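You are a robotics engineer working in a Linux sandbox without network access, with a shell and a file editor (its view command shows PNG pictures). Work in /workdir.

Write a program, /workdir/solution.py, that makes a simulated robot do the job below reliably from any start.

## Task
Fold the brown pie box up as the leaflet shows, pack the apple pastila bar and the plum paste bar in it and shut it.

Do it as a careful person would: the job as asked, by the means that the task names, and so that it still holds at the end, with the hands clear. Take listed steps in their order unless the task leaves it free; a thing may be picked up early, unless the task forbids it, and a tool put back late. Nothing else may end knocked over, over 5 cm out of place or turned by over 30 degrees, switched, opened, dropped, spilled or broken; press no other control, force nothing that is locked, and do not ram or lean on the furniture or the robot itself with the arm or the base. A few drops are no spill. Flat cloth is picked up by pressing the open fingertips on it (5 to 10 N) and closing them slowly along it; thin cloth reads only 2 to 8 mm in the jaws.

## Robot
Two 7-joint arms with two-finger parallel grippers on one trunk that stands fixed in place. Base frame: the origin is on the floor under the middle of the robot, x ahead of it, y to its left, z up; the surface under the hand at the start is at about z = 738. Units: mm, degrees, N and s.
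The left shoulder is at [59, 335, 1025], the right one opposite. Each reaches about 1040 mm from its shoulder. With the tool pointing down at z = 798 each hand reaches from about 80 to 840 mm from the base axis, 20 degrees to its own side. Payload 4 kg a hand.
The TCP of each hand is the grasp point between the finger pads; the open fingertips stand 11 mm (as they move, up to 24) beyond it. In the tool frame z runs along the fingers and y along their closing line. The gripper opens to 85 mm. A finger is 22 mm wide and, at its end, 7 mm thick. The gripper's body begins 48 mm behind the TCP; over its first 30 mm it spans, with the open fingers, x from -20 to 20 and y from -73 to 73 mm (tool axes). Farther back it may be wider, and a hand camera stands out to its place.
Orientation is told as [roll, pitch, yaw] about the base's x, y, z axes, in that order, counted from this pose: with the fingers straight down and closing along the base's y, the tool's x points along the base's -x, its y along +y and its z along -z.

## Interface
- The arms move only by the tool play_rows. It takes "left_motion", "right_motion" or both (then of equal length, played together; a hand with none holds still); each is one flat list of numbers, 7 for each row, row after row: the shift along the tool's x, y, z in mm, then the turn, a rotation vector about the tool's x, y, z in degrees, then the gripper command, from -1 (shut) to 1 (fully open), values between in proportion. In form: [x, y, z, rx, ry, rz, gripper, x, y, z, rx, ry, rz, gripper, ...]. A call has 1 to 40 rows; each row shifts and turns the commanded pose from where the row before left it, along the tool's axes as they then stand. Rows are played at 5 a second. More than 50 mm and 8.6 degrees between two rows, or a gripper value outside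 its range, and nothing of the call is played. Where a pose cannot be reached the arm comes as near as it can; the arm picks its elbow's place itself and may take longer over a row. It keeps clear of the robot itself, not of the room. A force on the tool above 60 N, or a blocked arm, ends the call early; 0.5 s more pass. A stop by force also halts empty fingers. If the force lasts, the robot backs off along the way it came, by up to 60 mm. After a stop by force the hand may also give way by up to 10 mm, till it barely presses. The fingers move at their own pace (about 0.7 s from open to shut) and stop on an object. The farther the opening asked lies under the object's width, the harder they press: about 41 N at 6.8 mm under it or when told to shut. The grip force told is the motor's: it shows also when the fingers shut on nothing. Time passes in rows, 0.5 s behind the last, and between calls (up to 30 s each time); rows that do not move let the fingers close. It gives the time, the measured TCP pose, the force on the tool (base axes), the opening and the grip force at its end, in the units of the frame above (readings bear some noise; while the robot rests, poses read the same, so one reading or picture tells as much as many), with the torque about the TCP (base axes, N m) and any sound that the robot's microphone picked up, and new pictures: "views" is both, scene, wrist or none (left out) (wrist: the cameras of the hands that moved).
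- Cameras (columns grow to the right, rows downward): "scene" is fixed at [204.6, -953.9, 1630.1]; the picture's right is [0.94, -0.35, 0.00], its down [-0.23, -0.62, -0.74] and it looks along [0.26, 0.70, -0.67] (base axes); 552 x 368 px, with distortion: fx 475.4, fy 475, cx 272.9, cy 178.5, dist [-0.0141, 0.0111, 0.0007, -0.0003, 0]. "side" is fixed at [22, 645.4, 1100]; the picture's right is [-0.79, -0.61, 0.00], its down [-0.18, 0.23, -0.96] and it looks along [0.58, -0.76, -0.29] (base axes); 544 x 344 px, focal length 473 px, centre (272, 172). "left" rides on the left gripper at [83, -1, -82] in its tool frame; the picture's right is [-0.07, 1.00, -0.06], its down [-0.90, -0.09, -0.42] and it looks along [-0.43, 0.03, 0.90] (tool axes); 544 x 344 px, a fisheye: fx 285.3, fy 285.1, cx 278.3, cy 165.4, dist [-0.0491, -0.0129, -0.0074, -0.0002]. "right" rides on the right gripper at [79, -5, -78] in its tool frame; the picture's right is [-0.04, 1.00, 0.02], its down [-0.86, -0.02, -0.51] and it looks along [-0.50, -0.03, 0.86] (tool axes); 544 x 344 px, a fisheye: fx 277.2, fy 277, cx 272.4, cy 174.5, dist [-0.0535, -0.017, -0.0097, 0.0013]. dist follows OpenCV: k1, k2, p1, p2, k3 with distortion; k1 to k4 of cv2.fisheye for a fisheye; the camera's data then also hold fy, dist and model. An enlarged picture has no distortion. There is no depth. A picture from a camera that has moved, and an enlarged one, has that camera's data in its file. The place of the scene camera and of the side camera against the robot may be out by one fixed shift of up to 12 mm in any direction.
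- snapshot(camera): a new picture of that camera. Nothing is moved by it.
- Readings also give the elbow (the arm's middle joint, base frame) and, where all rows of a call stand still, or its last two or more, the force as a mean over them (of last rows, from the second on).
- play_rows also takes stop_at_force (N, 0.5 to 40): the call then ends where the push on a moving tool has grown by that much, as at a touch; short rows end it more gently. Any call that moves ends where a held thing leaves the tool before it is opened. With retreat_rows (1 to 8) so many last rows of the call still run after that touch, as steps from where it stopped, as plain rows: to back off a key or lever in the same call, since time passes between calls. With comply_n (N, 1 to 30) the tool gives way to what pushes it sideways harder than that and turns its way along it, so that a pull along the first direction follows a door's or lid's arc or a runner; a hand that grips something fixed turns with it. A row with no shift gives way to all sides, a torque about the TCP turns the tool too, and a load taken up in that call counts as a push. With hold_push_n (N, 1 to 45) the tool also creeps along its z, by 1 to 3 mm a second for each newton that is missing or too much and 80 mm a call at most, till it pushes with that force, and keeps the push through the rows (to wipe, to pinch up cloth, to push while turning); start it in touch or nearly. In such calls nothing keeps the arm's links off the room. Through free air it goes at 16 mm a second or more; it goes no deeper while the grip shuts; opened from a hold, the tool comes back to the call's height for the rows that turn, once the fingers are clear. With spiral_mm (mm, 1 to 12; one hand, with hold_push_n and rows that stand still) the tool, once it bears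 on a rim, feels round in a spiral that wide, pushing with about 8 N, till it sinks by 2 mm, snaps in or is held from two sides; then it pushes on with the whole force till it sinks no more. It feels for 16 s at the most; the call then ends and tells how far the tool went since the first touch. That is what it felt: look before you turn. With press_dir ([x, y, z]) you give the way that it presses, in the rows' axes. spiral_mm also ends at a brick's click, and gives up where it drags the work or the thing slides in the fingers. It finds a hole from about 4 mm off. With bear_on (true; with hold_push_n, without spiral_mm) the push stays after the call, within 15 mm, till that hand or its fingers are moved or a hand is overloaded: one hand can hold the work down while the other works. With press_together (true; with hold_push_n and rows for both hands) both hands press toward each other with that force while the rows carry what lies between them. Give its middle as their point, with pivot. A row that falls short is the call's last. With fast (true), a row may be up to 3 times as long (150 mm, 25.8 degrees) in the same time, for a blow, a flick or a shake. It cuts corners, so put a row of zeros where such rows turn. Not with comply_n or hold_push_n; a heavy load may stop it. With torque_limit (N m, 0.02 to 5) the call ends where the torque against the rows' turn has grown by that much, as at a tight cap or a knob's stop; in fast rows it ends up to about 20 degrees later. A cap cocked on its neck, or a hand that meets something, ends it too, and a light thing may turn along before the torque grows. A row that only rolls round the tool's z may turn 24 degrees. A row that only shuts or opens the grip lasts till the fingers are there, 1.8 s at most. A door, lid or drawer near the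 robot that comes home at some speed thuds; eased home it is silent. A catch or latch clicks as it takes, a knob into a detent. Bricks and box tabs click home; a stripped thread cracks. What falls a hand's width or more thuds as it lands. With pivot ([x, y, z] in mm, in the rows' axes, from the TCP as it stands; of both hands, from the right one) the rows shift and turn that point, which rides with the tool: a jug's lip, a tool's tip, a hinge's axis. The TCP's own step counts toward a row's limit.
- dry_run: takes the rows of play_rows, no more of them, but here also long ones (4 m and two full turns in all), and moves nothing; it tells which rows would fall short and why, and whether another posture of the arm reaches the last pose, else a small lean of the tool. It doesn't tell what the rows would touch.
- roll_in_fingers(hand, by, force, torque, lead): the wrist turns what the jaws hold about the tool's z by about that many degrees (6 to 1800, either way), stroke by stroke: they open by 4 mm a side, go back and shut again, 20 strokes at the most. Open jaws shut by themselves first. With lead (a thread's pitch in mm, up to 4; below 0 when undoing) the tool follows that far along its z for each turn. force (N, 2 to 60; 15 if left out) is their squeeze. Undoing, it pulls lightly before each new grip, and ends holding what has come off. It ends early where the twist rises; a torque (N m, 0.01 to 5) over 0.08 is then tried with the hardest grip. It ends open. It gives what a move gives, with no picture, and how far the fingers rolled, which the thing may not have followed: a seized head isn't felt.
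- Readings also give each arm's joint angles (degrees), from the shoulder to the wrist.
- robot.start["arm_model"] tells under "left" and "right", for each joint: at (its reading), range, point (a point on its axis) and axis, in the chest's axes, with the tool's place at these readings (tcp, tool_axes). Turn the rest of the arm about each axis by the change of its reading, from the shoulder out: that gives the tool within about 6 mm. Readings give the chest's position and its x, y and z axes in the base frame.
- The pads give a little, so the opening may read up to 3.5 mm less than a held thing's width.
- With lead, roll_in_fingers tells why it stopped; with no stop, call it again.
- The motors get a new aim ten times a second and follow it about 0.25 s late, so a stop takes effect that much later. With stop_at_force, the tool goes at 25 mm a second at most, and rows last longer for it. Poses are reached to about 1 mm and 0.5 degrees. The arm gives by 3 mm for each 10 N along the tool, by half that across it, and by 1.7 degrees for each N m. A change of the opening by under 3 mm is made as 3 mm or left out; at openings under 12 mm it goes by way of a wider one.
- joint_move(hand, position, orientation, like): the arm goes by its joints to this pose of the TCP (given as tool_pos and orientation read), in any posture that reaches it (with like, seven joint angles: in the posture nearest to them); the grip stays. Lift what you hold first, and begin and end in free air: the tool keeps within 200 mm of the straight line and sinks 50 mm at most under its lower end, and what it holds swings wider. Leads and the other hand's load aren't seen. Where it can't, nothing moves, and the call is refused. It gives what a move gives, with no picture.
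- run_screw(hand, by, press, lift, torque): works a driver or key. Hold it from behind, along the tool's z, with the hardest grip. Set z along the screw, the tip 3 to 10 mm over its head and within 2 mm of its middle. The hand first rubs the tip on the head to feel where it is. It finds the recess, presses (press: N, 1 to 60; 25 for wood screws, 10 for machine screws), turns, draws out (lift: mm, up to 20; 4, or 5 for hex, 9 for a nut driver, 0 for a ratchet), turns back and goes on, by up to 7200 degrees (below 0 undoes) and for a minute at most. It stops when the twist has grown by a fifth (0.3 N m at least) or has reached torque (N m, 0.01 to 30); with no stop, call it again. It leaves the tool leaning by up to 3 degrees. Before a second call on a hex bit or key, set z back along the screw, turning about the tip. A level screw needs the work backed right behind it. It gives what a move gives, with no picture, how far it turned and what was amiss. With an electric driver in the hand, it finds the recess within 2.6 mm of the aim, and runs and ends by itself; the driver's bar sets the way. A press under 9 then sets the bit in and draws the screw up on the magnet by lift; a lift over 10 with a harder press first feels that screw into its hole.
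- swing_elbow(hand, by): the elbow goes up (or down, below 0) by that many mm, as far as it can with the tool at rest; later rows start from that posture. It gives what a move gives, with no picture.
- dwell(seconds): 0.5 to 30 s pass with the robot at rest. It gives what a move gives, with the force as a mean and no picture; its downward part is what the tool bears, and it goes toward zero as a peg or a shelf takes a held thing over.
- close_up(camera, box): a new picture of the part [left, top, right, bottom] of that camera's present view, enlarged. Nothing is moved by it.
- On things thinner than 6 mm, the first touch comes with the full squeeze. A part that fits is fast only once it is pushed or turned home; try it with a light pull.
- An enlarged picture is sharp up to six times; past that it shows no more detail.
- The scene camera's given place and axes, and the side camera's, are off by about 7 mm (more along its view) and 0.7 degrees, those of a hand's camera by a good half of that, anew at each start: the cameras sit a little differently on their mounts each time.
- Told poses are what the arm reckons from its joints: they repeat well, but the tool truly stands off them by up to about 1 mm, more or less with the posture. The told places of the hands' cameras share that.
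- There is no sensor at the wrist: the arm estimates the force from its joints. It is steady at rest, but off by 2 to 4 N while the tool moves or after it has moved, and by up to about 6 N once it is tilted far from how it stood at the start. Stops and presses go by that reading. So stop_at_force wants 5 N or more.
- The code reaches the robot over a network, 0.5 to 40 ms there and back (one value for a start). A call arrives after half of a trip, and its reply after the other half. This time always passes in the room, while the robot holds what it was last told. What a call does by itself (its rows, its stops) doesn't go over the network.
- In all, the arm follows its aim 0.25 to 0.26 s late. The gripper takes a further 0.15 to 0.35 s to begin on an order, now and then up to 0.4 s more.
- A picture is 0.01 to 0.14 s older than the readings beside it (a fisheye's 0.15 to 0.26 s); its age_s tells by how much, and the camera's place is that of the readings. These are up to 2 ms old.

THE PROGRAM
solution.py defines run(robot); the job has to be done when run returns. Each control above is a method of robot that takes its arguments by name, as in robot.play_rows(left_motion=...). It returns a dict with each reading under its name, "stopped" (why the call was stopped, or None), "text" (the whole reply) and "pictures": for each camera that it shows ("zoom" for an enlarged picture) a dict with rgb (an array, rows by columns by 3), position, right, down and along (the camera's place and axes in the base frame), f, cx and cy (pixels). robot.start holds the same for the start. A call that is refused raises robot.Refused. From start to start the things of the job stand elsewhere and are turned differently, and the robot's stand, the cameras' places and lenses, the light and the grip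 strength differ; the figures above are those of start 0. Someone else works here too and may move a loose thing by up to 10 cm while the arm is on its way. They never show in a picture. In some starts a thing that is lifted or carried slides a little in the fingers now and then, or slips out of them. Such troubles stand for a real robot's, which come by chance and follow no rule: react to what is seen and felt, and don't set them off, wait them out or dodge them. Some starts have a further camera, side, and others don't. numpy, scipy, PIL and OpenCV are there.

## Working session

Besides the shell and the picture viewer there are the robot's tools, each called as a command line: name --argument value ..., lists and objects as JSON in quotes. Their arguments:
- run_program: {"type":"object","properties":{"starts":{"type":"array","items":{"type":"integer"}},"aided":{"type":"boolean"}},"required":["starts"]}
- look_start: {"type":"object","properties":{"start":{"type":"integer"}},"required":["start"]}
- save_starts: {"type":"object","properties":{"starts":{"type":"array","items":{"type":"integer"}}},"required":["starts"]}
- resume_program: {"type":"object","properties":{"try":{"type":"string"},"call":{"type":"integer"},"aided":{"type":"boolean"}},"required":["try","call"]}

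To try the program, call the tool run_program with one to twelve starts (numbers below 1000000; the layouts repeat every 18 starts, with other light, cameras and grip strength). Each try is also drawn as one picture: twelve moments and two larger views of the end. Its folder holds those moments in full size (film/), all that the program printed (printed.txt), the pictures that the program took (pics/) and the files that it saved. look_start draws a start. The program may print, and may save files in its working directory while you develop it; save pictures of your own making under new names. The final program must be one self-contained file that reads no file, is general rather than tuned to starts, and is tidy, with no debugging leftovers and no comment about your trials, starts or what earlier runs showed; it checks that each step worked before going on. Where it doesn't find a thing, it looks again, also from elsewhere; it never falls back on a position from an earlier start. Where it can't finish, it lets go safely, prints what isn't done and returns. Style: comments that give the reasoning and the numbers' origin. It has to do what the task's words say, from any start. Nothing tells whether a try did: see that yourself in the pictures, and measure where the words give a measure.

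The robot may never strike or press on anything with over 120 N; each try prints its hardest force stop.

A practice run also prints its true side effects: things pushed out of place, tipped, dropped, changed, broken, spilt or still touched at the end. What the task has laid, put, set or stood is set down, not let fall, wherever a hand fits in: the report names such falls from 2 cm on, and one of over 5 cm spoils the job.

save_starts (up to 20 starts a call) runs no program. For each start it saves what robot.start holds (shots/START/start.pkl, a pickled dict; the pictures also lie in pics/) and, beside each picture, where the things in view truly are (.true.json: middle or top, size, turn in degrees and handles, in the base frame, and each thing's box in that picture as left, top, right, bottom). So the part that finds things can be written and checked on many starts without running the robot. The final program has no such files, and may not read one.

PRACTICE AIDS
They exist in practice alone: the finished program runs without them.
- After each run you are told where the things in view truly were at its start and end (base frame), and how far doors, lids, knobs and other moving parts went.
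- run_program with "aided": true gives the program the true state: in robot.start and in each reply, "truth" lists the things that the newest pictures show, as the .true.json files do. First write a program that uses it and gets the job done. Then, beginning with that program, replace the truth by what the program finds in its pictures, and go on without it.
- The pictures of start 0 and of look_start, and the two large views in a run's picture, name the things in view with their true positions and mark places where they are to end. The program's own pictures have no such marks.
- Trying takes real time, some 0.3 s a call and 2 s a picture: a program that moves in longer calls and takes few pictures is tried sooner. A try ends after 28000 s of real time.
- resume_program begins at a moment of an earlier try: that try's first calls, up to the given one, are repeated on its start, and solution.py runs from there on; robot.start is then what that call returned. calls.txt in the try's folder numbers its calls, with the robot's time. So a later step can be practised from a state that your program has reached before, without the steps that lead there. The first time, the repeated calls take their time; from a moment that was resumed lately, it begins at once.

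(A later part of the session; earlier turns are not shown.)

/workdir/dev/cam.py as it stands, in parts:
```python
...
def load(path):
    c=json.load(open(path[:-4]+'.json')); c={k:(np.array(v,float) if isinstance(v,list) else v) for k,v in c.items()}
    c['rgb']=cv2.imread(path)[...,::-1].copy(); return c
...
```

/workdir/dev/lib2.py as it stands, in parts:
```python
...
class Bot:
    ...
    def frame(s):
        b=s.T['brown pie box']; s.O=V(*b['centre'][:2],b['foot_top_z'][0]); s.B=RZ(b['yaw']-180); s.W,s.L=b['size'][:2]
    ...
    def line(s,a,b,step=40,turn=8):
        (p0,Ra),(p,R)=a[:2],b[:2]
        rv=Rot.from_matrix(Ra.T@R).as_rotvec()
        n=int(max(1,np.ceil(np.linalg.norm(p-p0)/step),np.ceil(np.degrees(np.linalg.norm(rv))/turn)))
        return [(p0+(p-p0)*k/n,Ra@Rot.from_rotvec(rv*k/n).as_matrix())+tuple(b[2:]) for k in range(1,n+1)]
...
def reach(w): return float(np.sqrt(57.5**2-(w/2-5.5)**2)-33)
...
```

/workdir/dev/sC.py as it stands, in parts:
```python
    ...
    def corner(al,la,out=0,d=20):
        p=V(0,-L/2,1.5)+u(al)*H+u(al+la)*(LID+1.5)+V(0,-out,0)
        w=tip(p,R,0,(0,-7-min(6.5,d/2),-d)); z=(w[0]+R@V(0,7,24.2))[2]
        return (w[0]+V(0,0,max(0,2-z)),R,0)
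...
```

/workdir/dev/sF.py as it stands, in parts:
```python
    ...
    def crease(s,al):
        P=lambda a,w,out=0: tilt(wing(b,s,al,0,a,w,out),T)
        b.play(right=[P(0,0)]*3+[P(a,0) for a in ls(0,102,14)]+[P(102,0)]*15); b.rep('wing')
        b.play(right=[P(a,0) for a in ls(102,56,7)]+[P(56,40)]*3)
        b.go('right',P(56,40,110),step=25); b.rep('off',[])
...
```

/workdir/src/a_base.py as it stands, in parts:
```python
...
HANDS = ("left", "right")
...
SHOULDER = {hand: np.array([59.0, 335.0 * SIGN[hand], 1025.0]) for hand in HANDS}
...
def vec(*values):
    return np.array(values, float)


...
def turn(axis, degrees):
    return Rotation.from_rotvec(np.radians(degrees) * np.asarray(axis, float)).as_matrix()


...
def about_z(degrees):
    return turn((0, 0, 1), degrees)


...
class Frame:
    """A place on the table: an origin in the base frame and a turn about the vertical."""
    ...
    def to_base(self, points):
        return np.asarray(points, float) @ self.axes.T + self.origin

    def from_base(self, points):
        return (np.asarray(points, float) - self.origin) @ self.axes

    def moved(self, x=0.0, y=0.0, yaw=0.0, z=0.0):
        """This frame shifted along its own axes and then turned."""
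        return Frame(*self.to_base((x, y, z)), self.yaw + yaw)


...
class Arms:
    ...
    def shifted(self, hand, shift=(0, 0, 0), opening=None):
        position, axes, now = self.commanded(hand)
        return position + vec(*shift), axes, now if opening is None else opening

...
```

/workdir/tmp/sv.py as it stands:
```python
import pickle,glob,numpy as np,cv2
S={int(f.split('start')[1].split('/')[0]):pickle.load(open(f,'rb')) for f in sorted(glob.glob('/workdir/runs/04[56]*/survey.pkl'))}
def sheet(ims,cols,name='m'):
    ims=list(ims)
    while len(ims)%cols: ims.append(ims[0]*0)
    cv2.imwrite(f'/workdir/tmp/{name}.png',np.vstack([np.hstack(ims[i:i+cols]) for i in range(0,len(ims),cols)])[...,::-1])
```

View /workdir/tmp/m.png

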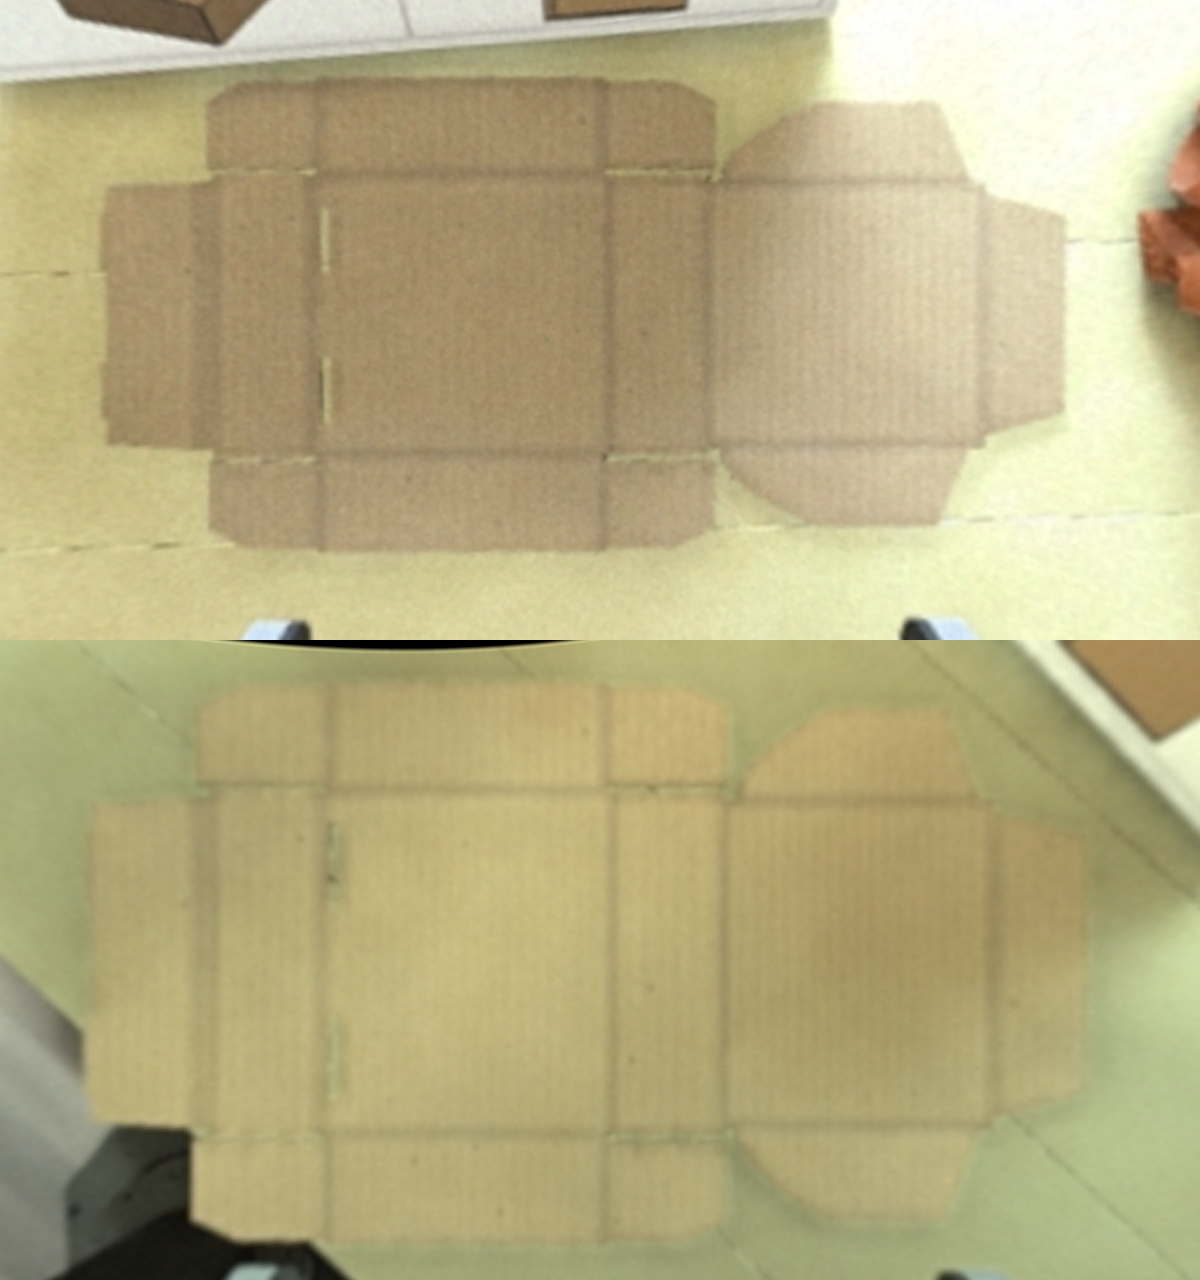

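```bash
cd /workdir; cat > src/b_vision.py <<'E'

# ---------------------------------------------------------------------------- pictures

class View:
    """A picture of a hand's camera. `mount` corrects the camera's told place and axes."""

    def __init__(self, picture, hand, mount):
        self.hand, self.mount = hand, mount
        self.lens = {key: picture[key] for key in ("f", "fy", "cx", "cy", "dist")}
        self.told = vec(*picture["position"]), vec(picture["right"], picture["down"],
                                                    picture["along"]).T
        self.lab = cv2.cvtColor(picture["rgb"].astype(np.float32) / 255, cv2.COLOR_RGB2Lab)

    def pose(self):
        position, axes = self.told
        return position + axes @ self.mount[:3], axes @ turn(self.mount[3:], 1)

    def project(self, points):
        """Pixels of points of the base frame, by OpenCV's fisheye model."""
        position, axes = self.pose()
        x, y, z = np.moveaxis((points - position) @ axes, -1, 0)
        radius = np.hypot(x, y) + 1e-9
        angle = np.arctan2(radius, z)
        scale = angle * np.polyval([*self.lens["dist"][::-1], 1], angle ** 2) / radius
        scale = np.where(angle < 1.0, scale, 1e3)  # the picture is black from about 1 rad on
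        return np.stack([self.lens["cx"] + self.lens["f"] * x * scale,
                         self.lens["cy"] + self.lens["fy"] * y * scale], -1)

    def colours(self, points):
        """Lab colours at a two-dimensional array of points; NaN outside the picture."""
        pixels = self.project(points).astype(np.float32)
        return cv2.remap(self.lab, pixels[..., 0], pixels[..., 1], cv2.INTER_LINEAR,
                         borderValue=(np.nan,) * 3)


class Plan:
    """A level grid in the base frame, onto which pictures are laid as if seen from above."""

    def __init__(self, middle, half, z, cell):
        self.corner, self.cell, self.z = vec(*middle[:2]) - half, cell, z
        rows, columns = np.mgrid[:int(2 * half[0] / cell), :int(2 * half[1] / cell)]
        self.points = np.dstack([self.corner[0] + rows * cell, self.corner[1] + columns * cell,
                                 np.full(rows.shape, z)])
        self.shape = rows.shape

    def cells(self, points):
        return (np.asarray(points)[..., :2] - self.corner) / self.cell


# Light and shadow change the lightness more than the hue, so it counts for less.
LAB_WEIGHT = np.float32([0.5, 1, 1])


class Lines:
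    """Points along straight lines of a model: cut edges, and creases, which show dark.

    A line is (is_crease, x0, y0, x1, y1, z); each is cut into `counts` pieces.
    """

    def __init__(self, lines, counts=None, spacing=7):
        lines = np.array(lines, float)
        runs = lines[:, 3:5] - lines[:, 1:3]
        lengths = np.linalg.norm(runs, axis=1)
        self.counts = np.ceil(lengths / spacing).astype(int) if counts is None else counts
        self.line = np.repeat(np.arange(len(lines)), self.counts)
        part = np.concatenate([(np.arange(count) + 0.5) / count for count in self.counts])
        self.points = np.c_[lines[self.line, 1:3] + runs[self.line] * part[:, None],
                            lines[self.line, 5]]
        self.along = np.c_[(runs / lengths[:, None])[self.line], np.zeros(len(part))]
        self.across = self.along @ about_z(90).T
        self.crease = lines[self.line, 0] > 0


def search(view, plan, models, yaws, keep):
    """The likeliest (model index, frame) pairs, by how well the edges' directions agree."""
    image = cv2.GaussianBlur(view.colours(plan.points) * LAB_WEIGHT, (0, 0), 0.6)
    slope = np.nan_to_num(np.gradient(image, axis=0) + 1j * np.gradient(image, axis=1))
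    # Squaring makes a slope's sign irrelevant; the divisor lets faint edges count like bold ones.
    field = (slope ** 2).sum(2) / ((abs(slope) ** 2).sum(2) + 0.7 ** 2)
    field = ndimage.gaussian_filter(field, 1)
    spectrum = np.fft.fft2(field)
    found = []
    for index, model in enumerate(models):
        lines = Lines(model, spacing=plan.cell)
        for yaw in yaws:
            cells = np.round(lines.points @ about_z(yaw).T / plan.cell).astype(int)
            across = lines.across @ about_z(yaw).T
            pattern = np.zeros(plan.shape, complex)
            pattern[cells[:, 0], cells[:, 1]] = (across[:, 0] + 1j * across[:, 1]) ** 2
            scores = np.fft.ifft2(spectrum * np.fft.fft2(pattern).conj()).real / len(cells)
            best = np.unravel_index(scores.argmax(), plan.shape)
            found.append((scores[best], index, (*plan.points[best][:2], yaw)))
    return [entry[1:] for entry in sorted(found, reverse=True)[:keep]]


def measure(view, frame, lines, span):
    """Looks up to `span` mm to either side of each model point for its edge or crease.

    Gives the offsets across the lines, and how distinct each find is (NaN where out of view).
    """
    offsets = np.arange(-span - 6, span + 6.1, 0.5)
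    spots = lines.points[:, None] + lines.across[:, None] * offsets[:, None]
    profile = np.mean([view.colours(frame.to_base(spots + lines.along[:, None] * shift))
                       for shift in np.linspace(-3, 3, 5)], 0) * LAB_WEIGHT
    edge = np.linalg.norm(ndimage.gaussian_filter1d(profile, 2, axis=1, order=1), axis=2) * 5
    dark = ndimage.gaussian_filter1d(profile[..., 0], 4.5, axis=1, order=2, truncate=5) * 90
    response = np.where(lines.crease[:, None], dark, edge)[:, 11:-11]
    seen = np.isfinite(profile).all((1, 2))
    response[~seen] = 0
    best = response[:, 1:-1].argmax(1) + 1
    before, peak, after = (response[np.arange(len(best)), best + k] for k in (-1, 0, 1))
    between = (after - before) / np.maximum(2 * (2 * peak - before - after), 1e-6)
    distinct = np.where((peak >= before) & (peak >= after), np.maximum(peak, 0), 0)
    return offsets[best + 11] + 0.5 * np.clip(between, -1, 1), np.where(seen, distinct, np.nan)


def fit(views, model, frame, sizes=(), spans=(7, 4, 2.5), calibrate=False):
    """Fits a model's place and sizes, and if asked the cameras' mounts, to pictures.

    Gives the frame, the sizes and the share of the visible model points that were found.
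    """
    hands = sorted({view.hand for view in views}) if calibrate else []
    mounts = [next(view.mount for view in views if view.hand == hand) for hand in hands]
    values = np.r_[frame.origin[:2], frame.yaw, sizes, np.ravel(mounts)]
    counts, split = Lines(model(*sizes)).counts, 3 + len(sizes)

    def unpack(values):
        for mount, new in zip(mounts, values[split:].reshape(-1, 6)):
            mount[:] = new
        return (Frame(*values[:2], frame.origin[2], values[2]),
                Lines(model(*values[3:split]), counts))

    for span in spans:
        place, lines = unpack(values)
        finds, hits = [], []
        for view in views:
            offset, distinct = measure(view, place, lines, span)
            hits.append(((abs(offset) < 1.2) & (distinct > 1))[np.isfinite(distinct)])
            use = distinct > 0.7
            spots = (lines.points + lines.across * offset[:, None])[use]
            pixels, across, along = (view.project(place.to_base(spots + shift))
                                     for shift in (0, lines.across[use], lines.along[use]))
            # The row of this inverse turns a step in pixels into millimetres across the line.
            gauge = np.linalg.inv(np.stack([across - pixels, along - pixels], -1))[:, 0]
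            finds.append((view, use, pixels, gauge, np.minimum(distinct[use] / 3, 1) ** 0.5))

        def misses(values):
            place, lines = unpack(values)
            points = place.to_base(lines.points)
            errors = [((view.project(points[use]) - pixels) * gauge).sum(1) * weight
                      for view, use, pixels, gauge, weight in finds]
            # A hand camera is told to sit within about 4 mm and 0.4 degrees of its data.
            prior = values[split:] / np.tile([4, 4, 4, 0.4, 0.4, 0.4], len(mounts))
            return np.concatenate(errors + [prior / 2] * 40)

        values = least_squares(misses, values, loss="cauchy", f_scale=max(0.7, span / 5),
                               x_scale="jac", max_nfev=15).x
    hits = np.concatenate(hits)
    return unpack(values)[0], values[3:split], hits.sum() / max(len(hits), counts.sum() / 2)


# ---------------------------------------------------------------------------- the box

class Blank:
    """The cut card. All its panels follow from the floor's size and the walls' height."""

    def __init__(self, width, length, height):
        self.sizes = width, length, height
        self.side, self.front, self.height = width / 2, length / 2, height
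        self.lid, self.flap = length - 10, height - 9
        self.wing_crease, self.wing = width / 2 - 4.5, height - 10.5

    def lines(self, parts=("front", "sides", "lid")):
        """The edges and creases of those parts that still lie flat, on the card's upper face."""
        x, y, h = self.side, self.front, self.height
        wing, rim, hinge = self.wing_crease, self.wing_crease + self.wing, -y - h
        end = hinge - self.lid
        half = {
            "front": [(0, 0, y + 2 * h + 3.5, 18, y + 2 * h + 3.5),
                      (0, 30, y + 2 * h + 6.5, 52, y + 2 * h + 6.5),
                      (0, x - 5, y + 2 * h, x - 5, y + h + 12),
                      (1, 0, y, 18, y)],
            "sides": [(0, x + 6, y + h - 2.5, x + h - 14, y + h - 2.5),
                      (0, x + h - 1, y + h - 24, x + h - 1, y + 2),
                      (0, x + h, y - 8, x + h, 8 - y),
                      (0, x + h - 1, -y - 2, x + h - 1, hinge + 24),
                      (0, x + h - 14, hinge + 2.5, x + 6, hinge + 2.5),
                      (1, x, y - 8, x, 8 - y),
                      (1, x + 6, y - 3.5, x + h - 5, y - 3.5),
                      (1, x + h - 5, 3.5 - y, x + 6, 3.5 - y)],
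            "lid": [(1, x - 8, -y, 0, -y), (1, x - 10, hinge, 0, hinge), (1, x - 14, end, 0, end),
                    (1, wing, hinge - 14, wing, end + 14),
                    (0, rim, hinge - 62, rim, end + 28),
                    (0, x - 24, end - self.flap, 0, end - self.flap)],
        }
        return mirrored([(*line, 3) for part in parts for line in half[part]])


def mirrored(lines):
    return lines + [(crease, -x1, y1, -x0, y0, z) for crease, x0, y0, x1, y1, z in lines]


def blank_lines(*sizes):
    return Blank(*sizes).lines()


def find_blank(view, table):
    """The frame, sizes and share of points found of the flat blank that fits a picture best."""
    plan = Plan(view.pose()[0], (480, 640), table + 3, 4)
    sizes = [(width, length, 53) for width in (141, 155, 169) for length in (136, 148, 160, 172)]
    # The blank lies with its front wall toward the robot's left, give or take.
    guesses = search(view, plan, [blank_lines(*size) for size in sizes], range(-75, 76, 3), 4)
    return max((fit([view], blank_lines, Frame(x, y, table, yaw), sizes[index], (12, 8, 5, 3))
                for index, (x, y, yaw) in guesses), key=lambda result: result[2])

E
cat > tmp/core.py <<'E'
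import glob,sys,time
for f in sorted(glob.glob('/workdir/src/*.py')): exec(compile(open(f).read(),f,'exec'))
from sv import *
np.set_printoptions(precision=1,suppress=True,linewidth=170)
def true_frame(T,z):
    b=T['brown pie box']; g=lambda n,f='centre':np.array(T['brown pie box '+n][f])
    d=g('inner wall')-g('lid flap'); yaw=np.degrees(np.arctan2(d[1],d[0]))-90
    c=np.mean([g(n) for n in('left side','right side','left back ear','right back ear','left front ear','right front ear')]+[b['centre']],0)
    F=Frame(*c[:2],z,yaw); W,L=b['size'][:2]; c=lambda n,f='centre':F.from_base(g(n,f))
    return F,vec(W,L,(c('wall top','pivot')[1]-c('lid','pivot')[1]-L)/2)
E
cat > tmp/t1.py <<'E'
from core import *
import pickle
res=[];out={}
for k,D in S.items():
    t=time.time(); M={h:np.zeros(6) for h in HANDS}; Vs=[View(p,p['hand'],M[p['hand']]) for p in D['views']]
    F,sz=true_frame(D['truth'],D['z'])
    f,s,q=find_blank(Vs[0],738); e0=np.r_[F.from_base(f.origin)[:2],f.yaw-F.yaw,s-sz]; t1=time.time()
    f.origin[2]=D['z']
    f,s,_=fit(Vs[1:2],blank_lines,f,s,(14,8,4))
    f,s,q2=fit(Vs[:6],blank_lines,f,s,(14,10,6,4,2.5,2.5),True)
    print(k,e0,'%.2f'%q,np.r_[F.from_base(f.origin)[:2],f.yaw-F.yaw,s-sz],'%.2f'%q2,M['right'],M['left'],'%.0f+%.0fs'%(t1-t,time.time()-t1))
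    ln=Lines(blank_lines(*s)); n=len(ln.counts)//2; m=[measure(v,f,ln,7) for v in Vs[1:6]]
    o=np.array([a for a,_ in m]); d=np.array([a for _,a in m])
    res.append(np.r_[s,[np.median(o[:,ln.line%n==j][d[:,ln.line%n==j]>1]) for j in range(n)]]); out[k]=(f.origin,f.yaw,s,M)
print(np.array(res)); print(np.mean(res,0)); pickle.dump(out,open('fits.pkl','wb'))
E
cd tmp; python3 t1.py
```

```text
0 [ 6.1  3.3 -0.4  0.5  0.6  0.2] 0.82 [0.  1.8 0.4 0.9 0.8 0.4] 0.78 [ 0.5  0.3  0.2 -0.4 -0.2 -0.8] [ 1.4  2.1  5.3 -0.2  0.3 -0.5] 1+1s
4 [ 1.7  0.5  0.  -2.3 -3.7 -0.6] 0.86 [ 1.5  1.   0.1 -0.2 -0.1  0.1] 0.77 [-1.8 -2.8 -3.7 -0.7  0.2  0.1] [-3.5 -0.6  0.5  0.  -0.   0.1] 1+1s
5 [0.3 0.8 0.  2.9 2.5 1.3] 0.73 [ 1.4 -0.1  0.1  0.4  0.2  0.4] 0.74 [-4.  -4.1  4.8  0.  -0.  -0.1] [-5.8 -0.4 -2.2 -0.   0.  -0.2] 1+1s
10 [-5.   1.5  0.1 -0.1 -1.   0.7] 0.82 [0.4 1.  0.1 0.5 0.1 0.7] 0.77 [-2.6 -3.5 -0.4  0.2  0.2 -0. ] [ 0.4  1.1 -2.7  0.1  0.1 -0.1] 1+1s
11 [ 0.7  3.8  0.  -1.5 -1.5  0.1] 0.79 [-0.1 -0.4  0.   0.3 -0.1  0.7] 0.77 [ 4.2 -0.5 -3.5 -0.1 -0.  -0.1] [ 2.2 -1.6 -1.1 -0.1  0.3 -0.1] 1+1s
13 [-3.1 -4.6  0.3 -3.7 -3.9 -1.5] 0.76 [ 0.4 -0.8  0.2  0.9  1.2  0.2] 0.75 [ 0.7 -2.4 -8.5 -0.1 -0.2  0. ] [-3.1  3.7 -6.2 -0.4 -0.2 -0.2] 1+1s
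6 [ 4.4 -0.3  0.3 -2.7 -3.2 -1.1] 0.77 [-0.7 -0.5  0.2 -0.2 -0.4 -0.2] 0.75 [-2.4  1.2 -7.2 -0.2  0.1  0.1] [ 0.7  0.5  2.2  0.1  0.1 -0. ] 1+1s
7 [ 1.3  2.2  0.2 -2.3 -2.3 -0.5] 0.83 [-0.1  0.3  0.2  0.3  0.9  0.3] 0.79 [-2.4 -1.5 -4.8 -0.2  0.3  0. ] [-0.9  1.1 -1.  -0.6  0.3 -0.2] 1+1s
8 [ 2.7 -1.5  0.5 -3.2 -3.3 -0.5] 0.82 [-0.  -0.3  0.2  0.7  0.2  0.9] 0.80 [-2.3 -0.2 -5.  -0.2 -0.1  0.3] [-0.1  2.1  5.7 -0.2  0.1  0. ] 1+1s
[[143.9 155.8  52.4   0.1   0.1   1.    0.5   3.1  -1.4  -0.1  -1.1   6.8   0.2  -0.2   0.    0.    0.4  -1.1   0.    2.7   0.9]
 [140.8 149.9  49.6   0.5   0.2   1.2   0.2   5.2  -0.8  -0.2  -1.5   6.3  -0.1  -0.6   0.4   0.2  -0.1  -0.6   0.2   3.    0.4]
 [168.4 143.2  54.7   0.5   1.4   1.5   0.2   nan   0.   -0.2  -1.6   3.8   0.2  -0.1   0.1  -0.    0.1  -0.4  -0.1   2.1  -0. ]
 [164.5 154.1  57.6   0.6   0.2   1.1   0.8   5.7  -1.   -0.2  -1.2   1.6   0.3  -0.2  -0.    0.    0.3  -1.    0.2   2.7   0.2]
 [155.3 141.9  56.8   0.1   0.1   0.9   0.8   3.1  -1.2  -0.2  -1.2   2.3   0.3  -0.2  -0.1  -0.    0.1  -1.1   0.1   2.2   0.4]
 [159.9 165.2  50.3   0.6   0.6   0.6   0.8   2.4  -1.4  -0.5  -1.2   6.    0.1  -0.4   0.   -0.    0.3  -0.4   0.2   1.6   0.6]
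 [152.8 166.6  54.1   0.2   1.8   0.7   0.5   4.6  -1.1  -0.3  -1.1   4.4   0.1  -0.5  -0.2  -0.3   0.2  -0.6  -0.    2.2   1. ]
 [165.3 155.9  51.8   0.8   0.6   0.9   0.4   3.2  -0.9  -0.2  -1.2   6.4   0.2  -0.5   0.   -0.1   0.1  -0.8   0.1   2.5   0.4]
 [159.7 146.2  52.7   0.4   0.5   0.8   0.8   7.2  -1.3  -0.3  -1.    6.2   0.2  -0.3   0.   -0.    0.3  -0.9   0.1   2.2   0.4]]
[156.7 153.2  53.3   0.4   0.6   1.    0.6   nan  -1.   -0.2  -1.2   4.9   0.2  -0.3   0.   -0.    0.2  -0.8   0.1   2.4   0.5]
numpy/_core/fromnumeric.py:3860: RuntimeWarning: Mean of empty slice.
  return _methods._mean(a, axis=axis, dtype=dtype,
numpy/_core/_methods.py:144: RuntimeWarning: invalid value encountered in scalar divide
  ret = ret.dtype.type(ret / rcount)
```

```bash
cd /workdir; python3 - <<'E'
s=open('src/b_vision.py').read()
a=s.index('class Blank:'); b=s.index('def mirrored')
s=s[:a]+'''class Blank:
    """The cut card, 3 mm thick. All its panels follow from the floor's size and the walls' height.

    The offsets are those of the cutting pattern, measured on pictures taken from above.
    """

    def __init__(self, width, length, height):
        self.side, self.front, self.height = width / 2, length / 2, height
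        self.lid, self.flap = length - 11, height - 8
        self.wing_crease, self.wing = width / 2 - 4.5, height - 8.5
        self.ear_crease, self.ear = length / 2 - 3.5, 0.4 * width - 1.3
        self.front_end = length / 2 + 2 * height + 4
        self.back_end = -length / 2 - height - self.lid - self.flap

    def lines(self, *parts):
        """The edges and creases of those parts that still lie flat, on the card's upper face."""
        x, y, h, ear = self.side, self.front, self.height, self.ear_crease
        wing, rim, hinge = self.wing_crease, self.wing_crease + self.wing, -y - h
        end = hinge - self.lid
        half = {
            "front": [(0, 0, self.front_end, 18, self.front_end),
                      (0, 30, self.front_end + 3, 52, self.front_end + 3),  # a tab
                      (0, x - 4, y + 2 * h, x - 4, y + h + 12)],
            "sides": [(0, x + 6, ear + self.ear, x + h - 14, ear + self.ear),
                      (0, x + h - 2, y + 28, x + h - 2, y + 2),
                      (0, x + h, y - 8, x + h, 8 - y),
                      (0, x + h - 2, -y - 2, x + h - 2, -y - 28),
                      (1, x, y - 8, x, 8 - y),
                      (1, x + 6, ear, x + h - 5, ear), (1, x + h - 5, -ear, x + 6, -ear),
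                      (1, x - 8, -y, 0, -y)],
            "lid": [(1, x - 10, hinge, 0, hinge), (1, x - 14, end, 0, end),
                    (1, wing, hinge - 14, wing, end + 14),
                    (0, rim, hinge - 62, rim, end + 28),
                    (0, x - 24, self.back_end, 0, self.back_end)],
        }
        return mirrored([(*line, 3) for part in parts for line in half[part]])


'''+s[b:]
s=s.replace("return Blank(*sizes).lines()",'return Blank(*sizes).lines("front", "sides", "lid")')
s+='''

def inside(points, boxes):
    """Which points lie in one of the boxes (half width, least Y, greatest Y) about the Y axis."""
    x, y = points[..., 0], points[..., 1]
    return np.any([(abs(x) <= half) & (y >= low) & (y <= high) for half, low, high in boxes], 0)


class Table:
    """How far each spot of the table is from its edge and from everything but the blank."""

    def __init__(self, views, frame, blank):
        self.plan = Plan(frame.origin, (450, 600), frame.origin[2], 2)
        spots = frame.from_base(self.plan.points)
        own = inside(spots, blank.footprint(5))
        around = inside(spots, blank.footprint(30)) & ~own
        plain = own.copy()
        for view in views:
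            image = view.colours(self.plan.points)
            seen = np.isfinite(image).all(2)
            usual = np.median(image[around & seen], 0)
            # The median wipes out the planks' seams and keeps the outlines of things.
            image = cv2.medianBlur(np.nan_to_num(image), 5)
            smooth = cv2.GaussianBlur(image * LAB_WEIGHT, (0, 0), 1)
            slope = np.sqrt(sum(np.gradient(smooth, axis=k) ** 2 for k in (0, 1)).sum(2))
            like = ((slope < 0.9) & (image[..., 0] > 0.55 * usual[0])
                    & (np.linalg.norm(image[..., 1:] - usual[1:], axis=2) < 14))
            # One view is enough to clear a spot: fingers and shadows move from view to view.
            plain |= ndimage.binary_erosion(like, iterations=2) & ~own
        plain |= ndimage.binary_closing(plain, iterations=3) & inside(spots, blank.footprint(12))
        # Narrow gaps in an outline must not join the table to what lies beyond it.
        regions, _ = ndimage.label(ndimage.distance_transform_edt(plain) > 15)
        core = regions == regions[tuple(self.plan.cells(frame.origin).astype(int))]
        free = ndimage.distance_transform_edt(~core) <= 18
        self.clearance = self.plan.cell * (ndimage.distance_transform_edt(free)
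                                           - ndimage.distance_transform_edt(~free))

'''
s=s.replace('''    def lines(self, *parts):''','''    def footprint(self, margin):
        """Boxes (half width, least Y, greatest Y) that cover the flat blank."""
        hinge = -self.front - self.height
        boxes = [(self.side - 4, self.back_end, self.front_end + 3),
                 (self.side + self.height, hinge - 4, self.ear_crease + self.ear),
                 (self.wing_crease + self.wing, hinge - self.lid + 15, hinge)]
        return [(half + margin, low - margin, high + margin) for half, low, high in boxes]

    def lines(self, *parts):''')
open('src/b_vision.py','w').write(s)
E
cat > tmp/t2.py <<'E'
from core import *
fits=pickle.load(open('fits.pkl','rb')); ims=[]
for k,D in S.items():
    o,y,s,M=fits[k]; f=Frame(*o,y); Vs=[View(p,p['hand'],M[p['hand']]) for p in D['views']]
    T=Table(Vs[:6],f,Blank(*s)); im=(cv2.cvtColor(np.nan_to_num(np.nanmedian([v.colours(T.plan.points) for v in Vs[:6]],0)),cv2.COLOR_Lab2RGB)*255).astype(np.uint8)
    im[abs(T.clearance)<3]=(255,0,0); ims.append(cv2.resize(im[::-1,::-1],None,fx=.7,fy=.7,interpolation=cv2.INTER_AREA)[40:-40])
sheet(ims,3)
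E
cd tmp; python3 t1.py 2>/dev/null | sed -n '1,9p;$p'; python3 t2.py 2>/dev/null
```

```text
0 [ 6.1  3.1 -0.5  0.6  0.5  0.1] 0.98 [-0.1  1.7  0.4  0.7  0.5  0.2] 0.96 [ 1.   0.2  1.  -0.4 -0.2 -0.9] [ 1.6  2.7  5.9 -0.1  0.2 -0.6] 1+1s
4 [ 1.5  0.4  0.  -2.3 -3.2 -0.9] 0.94 [ 1.2  1.1  0.1 -0.2  0.2 -0.2] 0.90 [-1.7 -2.8 -3.6 -0.7  0.2  0.1] [-3.2 -0.5  0.8  0.  -0.1  0.1] 1+1s
5 [0.2 0.9 0.1 2.9 2.8 1.1] 0.81 [1.3 0.  0.1 0.1 0.5 0.2] 0.88 [-3.8 -4.2  5.5  0.  -0.  -0.1] [-5.7  0.  -1.8  0.   0.  -0.2] 1+1s
10 [-5.2  1.6  0.1 -0.2 -0.4  0.4] 0.97 [0.3 0.9 0.1 0.5 0.1 0.6] 0.93 [-2.3 -3.3 -0.5  0.2  0.2  0. ] [ 0.6  1.3 -2.7  0.1  0.  -0.1] 1+1s
11 [ 0.7  3.6 -0.  -1.2 -1.4  0. ] 0.92 [-0.1 -0.5  0.1  0.4 -0.1  0.6] 0.94 [ 4.6 -0.4 -3.5 -0.1 -0.1 -0.1] [ 2.8 -1.3 -1.1 -0.   0.2 -0.1] 1+1s
13 [-3.1 -4.8  0.2 -3.9 -3.7 -1.6] 0.89 [ 0.3 -0.8  0.2  0.6  1.2  0. ] 0.86 [ 1.  -2.3 -8.  -0.  -0.2  0. ] [-2.7  4.2 -5.8 -0.3 -0.3 -0.2] 1+1s
6 [ 4.4 -0.4  0.3 -2.6 -3.1 -1.1] 0.92 [-0.5 -0.4  0.1 -0.  -0.  -0.1] 0.89 [-2.9  1.7 -7.5 -0.1  0.1  0.2] [1.2 0.7 1.3 0.2 0.1 0.1] 1+1s
7 [ 1.3  2.   0.2 -2.3 -2.1 -0.5] 0.99 [-0.1  0.2  0.2  0.4  0.8  0.4] 0.95 [-2.  -1.3 -4.9 -0.2  0.3 -0. ] [-0.4  1.5 -1.2 -0.5  0.2 -0.2] 1+1s
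8 [ 2.6 -1.6  0.5 -3.2 -3.1 -0.6] 0.97 [-0.1 -0.4  0.2  0.6  0.1  0.8] 0.95 [-2.2 -0.3 -4.7 -0.2 -0.2  0.3] [ 0.2  2.4  5.9 -0.2  0.1 -0. ] 1+1s
[156.7 153.3  53.2   0.1   0.3  -0.    0.2  -0.   -0.2  -0.2   0.2  -0.4  -0.1  -0.1   0.2  -0.1   0.    0.3   0.2]
```

View /workdir/tmp/m.png

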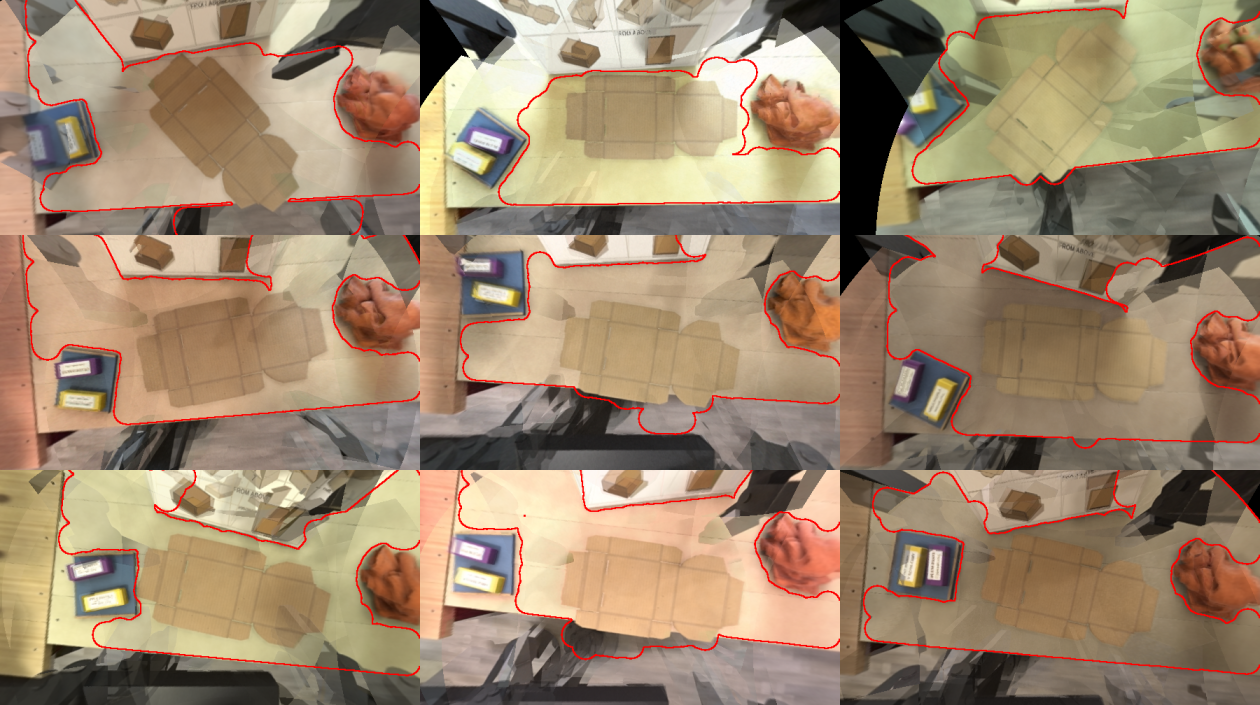

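```bash
cd /workdir; python3 - <<'E'
s=open('src/b_vision.py').read()
a=s.index('class Table:')
s=s[:a]+'''class Table:
    """How far each spot of the table is from its edge and from everything but the blank."""

    def __init__(self, views, frame, blank):
        self.plan = Plan(frame.origin, (450, 600), frame.origin[2], 2)
        spots = frame.from_base(self.plan.points)
        own = inside(spots, blank.footprint(4))
        around = inside(spots, blank.footprint(30)) & ~own
        plain, rough, looks = np.zeros((3, *self.plan.shape), int)
        for view in views:
            image = view.colours(self.plan.points)
            seen = np.isfinite(image).all(2)
            usual = np.median(image[around & seen], 0)
            # The median wipes out the planks' seams and keeps the outlines of things.
            image = cv2.medianBlur(np.nan_to_num(image), 5)
            smooth = cv2.GaussianBlur(image * LAB_WEIGHT, (0, 0), 1)
            slope = np.sqrt(sum(np.gradient(smooth, axis=k) ** 2 for k in (0, 1)).sum(2))
            edge = ndimage.binary_dilation(slope > 0.9, iterations=2)
            plain += (~edge & (image[..., 0] > 0.55 * usual[0])
                      & (np.linalg.norm(image[..., 1:] - usual[1:], axis=2) < 16))
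            rough += edge & seen
            looks += seen
        # Fingers and shadows move from view to view, while a real outline shows in most.
        plain = own | (plain > 0) & (rough < np.maximum(3, 0.6 * looks))
        plain |= ndimage.binary_closing(plain, iterations=3) & inside(spots, blank.footprint(10))
        # Narrow gaps in an outline must not join the table to what lies beyond it.
        regions, _ = ndimage.label(ndimage.distance_transform_edt(plain) > 15)
        core = regions == regions[tuple(self.plan.cells(frame.origin).astype(int))]
        free = ndimage.distance_transform_edt(~core) <= 18
        self.edge = self._front_edge(free, frame.origin)
        things = ~free & (self.margin(self.plan.points) > 25)
        self.distance = self.plan.cell * (ndimage.distance_transform_edt(~things)
                                          - ndimage.distance_transform_edt(things))

    def _front_edge(self, free, middle):
        """The straight line on the robot's side along which the free surface mostly ends."""
        ends = self.plan.points[1:][free[1:] & ~free[:-1]]
        lines = []
        for yaw in np.arange(-35, 35.1, 0.5):
            frame = Frame(*middle, yaw)
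            offsets = frame.from_base(ends)[:, 0]
            counts = np.convolve(np.histogram(offsets, np.arange(-440, -20))[0], np.ones(7), "same")
            lines.append((counts.max(), frame.moved(counts.argmax() - 440)))
        return max(lines, key=lambda line: line[0])[1]

    def margin(self, points):
        """How far points lie inside the table's front edge."""
        return self.edge.from_base(points)[..., 0]

    def clearance(self, points):
        """How far points lie from the other things on the table."""
        return ndimage.map_coordinates(self.distance, np.moveaxis(self.plan.cells(points), -1, 0),
                                       order=1, mode="nearest")

    def best_place(self, frame, spots, wrists, ideal):
        """The frame near `ideal` that leaves room on the table and keeps the wrists in reach.

        A spot is (X, Y, the room it wants around it, the room it wants to the table's edge);
        a wrist is (hand, X, Y, Z).
        """
        shifts = np.mgrid[-200:201:5, -300:301:5, :1].reshape(3, -1).T
        origins = (frame.origin + shifts)[:, None]
        spots = np.array(spots, float)
        places = []
        for yaw in range(-40, 21, 2):
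            points = origins + (spots[:, :3] * (1, 1, 0)) @ about_z(yaw).T
            lack = [spots[:, 2] - self.clearance(points), spots[:, 3] - self.margin(points)]
            for hand, *wrist in wrists:
                # The elbow's range lets the wrist stand 245 to 733 mm from the shoulder.
                span = np.linalg.norm(origins + about_z(yaw) @ wrist - SHOULDER[hand], axis=2)
                lack += [(span - 700) / 2, (275 - span) / 2]
            cost = (sum(np.maximum(part.max(1), 0) ** 2 for part in lack)
                    + ((origins[:, 0, :2] - ideal[:2]) ** 2).sum(1) / 20 ** 2
                    + ((yaw - ideal[2]) / 4) ** 2)
            places.append((cost.min(), Frame(*origins[cost.argmin(), 0], yaw)))
        return min(places, key=lambda place: place[0])[1]


def rim_spots(boxes, room, margin):
    """Spots every 25 mm or so along the rims of boxes, for Table.best_place."""
    rims = [(0, *ends, 0) for half, low, high in boxes
            for ends in ((0, high, half, high), (half, high, half, low), (half, low, 0, low))]
    points = np.r_[Lines(mirrored(rims), spacing=25).points[:, :2],
                   [line[1:3] for line in mirrored(rims)]]
    hidden = inside(points, [(half - 1, low + 1, high - 1) for half, low, high in boxes])
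    return [(*point, room, margin) for point in points[~hidden]]

'''
open('src/b_vision.py','w').write(s)
E
cat > tmp/t2.py <<'E'
from core import *
fits=pickle.load(open('fits.pkl','rb')); ims=[]
for k,D in S.items():
    o,y,s,M=fits[k]; f=Frame(*o,y); Vs=[View(p,p['hand'],M[p['hand']]) for p in D['views']]; B=Blank(*s); t=time.time()
    T=Table(Vs[:6],f,B); im=(cv2.cvtColor(np.nan_to_num(np.nanmedian([v.colours(T.plan.points) for v in Vs[:6]],0)),cv2.COLOR_Lab2RGB)*255).astype(np.uint8)
    im[abs(T.distance)<3]=(255,0,0); im[abs(T.margin(T.plan.points))<2]=(255,0,255)
    e=B.side+B.height
    spots=rim_spots(B.footprint(0),12,-25)+[(e+15,-22,28,0),(-e-15,-22,28,8),(0,B.front_end+15,28,8)]
    wr=[('right',e,B.front+40,400),('right',-e-15,-22,333),('left',-110,B.front,400),('left',-90,170,300)]
    g=T.best_place(f,spots,wr,(540,-210,-12))
    box=[(B.side+3,B.back_end,B.front+3),B.footprint(0)[2]]
    g2=T.best_place(g,rim_spots(box,30,0)+[(0,B.front+50,45,0)],[('right',0,-B.front-B.height-B.lid-280,400),('left',-110,-30,400)],(540,-130,-14))
    for fr,c,bx in((g,(0,0,255),B.footprint(0)),(g2,(0,160,0),box)):
        for h,lo,hi in bx: cv2.polylines(im,[T.plan.cells(fr.to_base([(h,lo,0),(h,hi,0),(-h,hi,0),(-h,lo,0)]))[:,::-1].astype(np.int32)],True,c,2)
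    print(k,f.origin,round(f.yaw),g.origin,g.yaw,g2.origin,g2.yaw,round(time.time()-t))
    ims.append(cv2.resize(im[::-1,::-1],None,fx=.7,fy=.7,interpolation=cv2.INTER_AREA)[40:-40])
sheet(ims,3)
E
cd tmp; python3 t2.py 2>&1 | grep -v -i warn
```

```text
  T=Table(Vs[:6],f,B); im=(cv2.cvtColor(np.nan_to_num(np.nanmedian([v.colours(T.plan.points) for v in Vs[:6]],0)),cv2.COLOR_Lab2RGB)*255).astype(np.uint8)
0 [ 591.9 -139.6  738.1] -47 [ 531.9 -204.6  738.1] -12.0 [ 541.9 -129.6  738.1] -14.0 4
4 [ 681.7 -193.4  729.3] -1 [ 566.7 -118.4  729.3] 18.0 [541.7 -43.4 729.3] 2.0 4
5 [588.7   9.4 740.4] 49 [ 593.7 -100.6  740.4] 20.0 [598.7  19.4 740.4] -2.0 4
10 [ 565.8 -241.1  737.2] 11 [ 545.8 -211.1  737.2] -10.0 [ 570.8 -136.1  737.2] -12.0 3
11 [ 438.8 -224.9  735.8] -9 [ 513.8 -209.9  735.8] -10.0 [ 538.8 -129.9  735.8] -14.0 3
13 [ 580.6 -177.8  729.9] -5 [ 540.6 -212.8  729.9] -12.0 [ 545.6 -122.8  729.9] -14.0 4
6 [ 442.8 -266.9  736.5] -13 [ 452.8 -271.9  736.5] -26.0 [ 492.8 -206.9  736.5] -34.0 3
7 [ 484.3 -352.8  735.5] -8 [ 509.3 -297.8  735.5] -22.0 [ 529.3 -212.8  735.5] -18.0 3
8 [ 517.5 -302.4  730.6] -13 [ 502.5 -267.4  730.6] -10.0 [ 537.5 -212.4  730.6] -14.0 3
```

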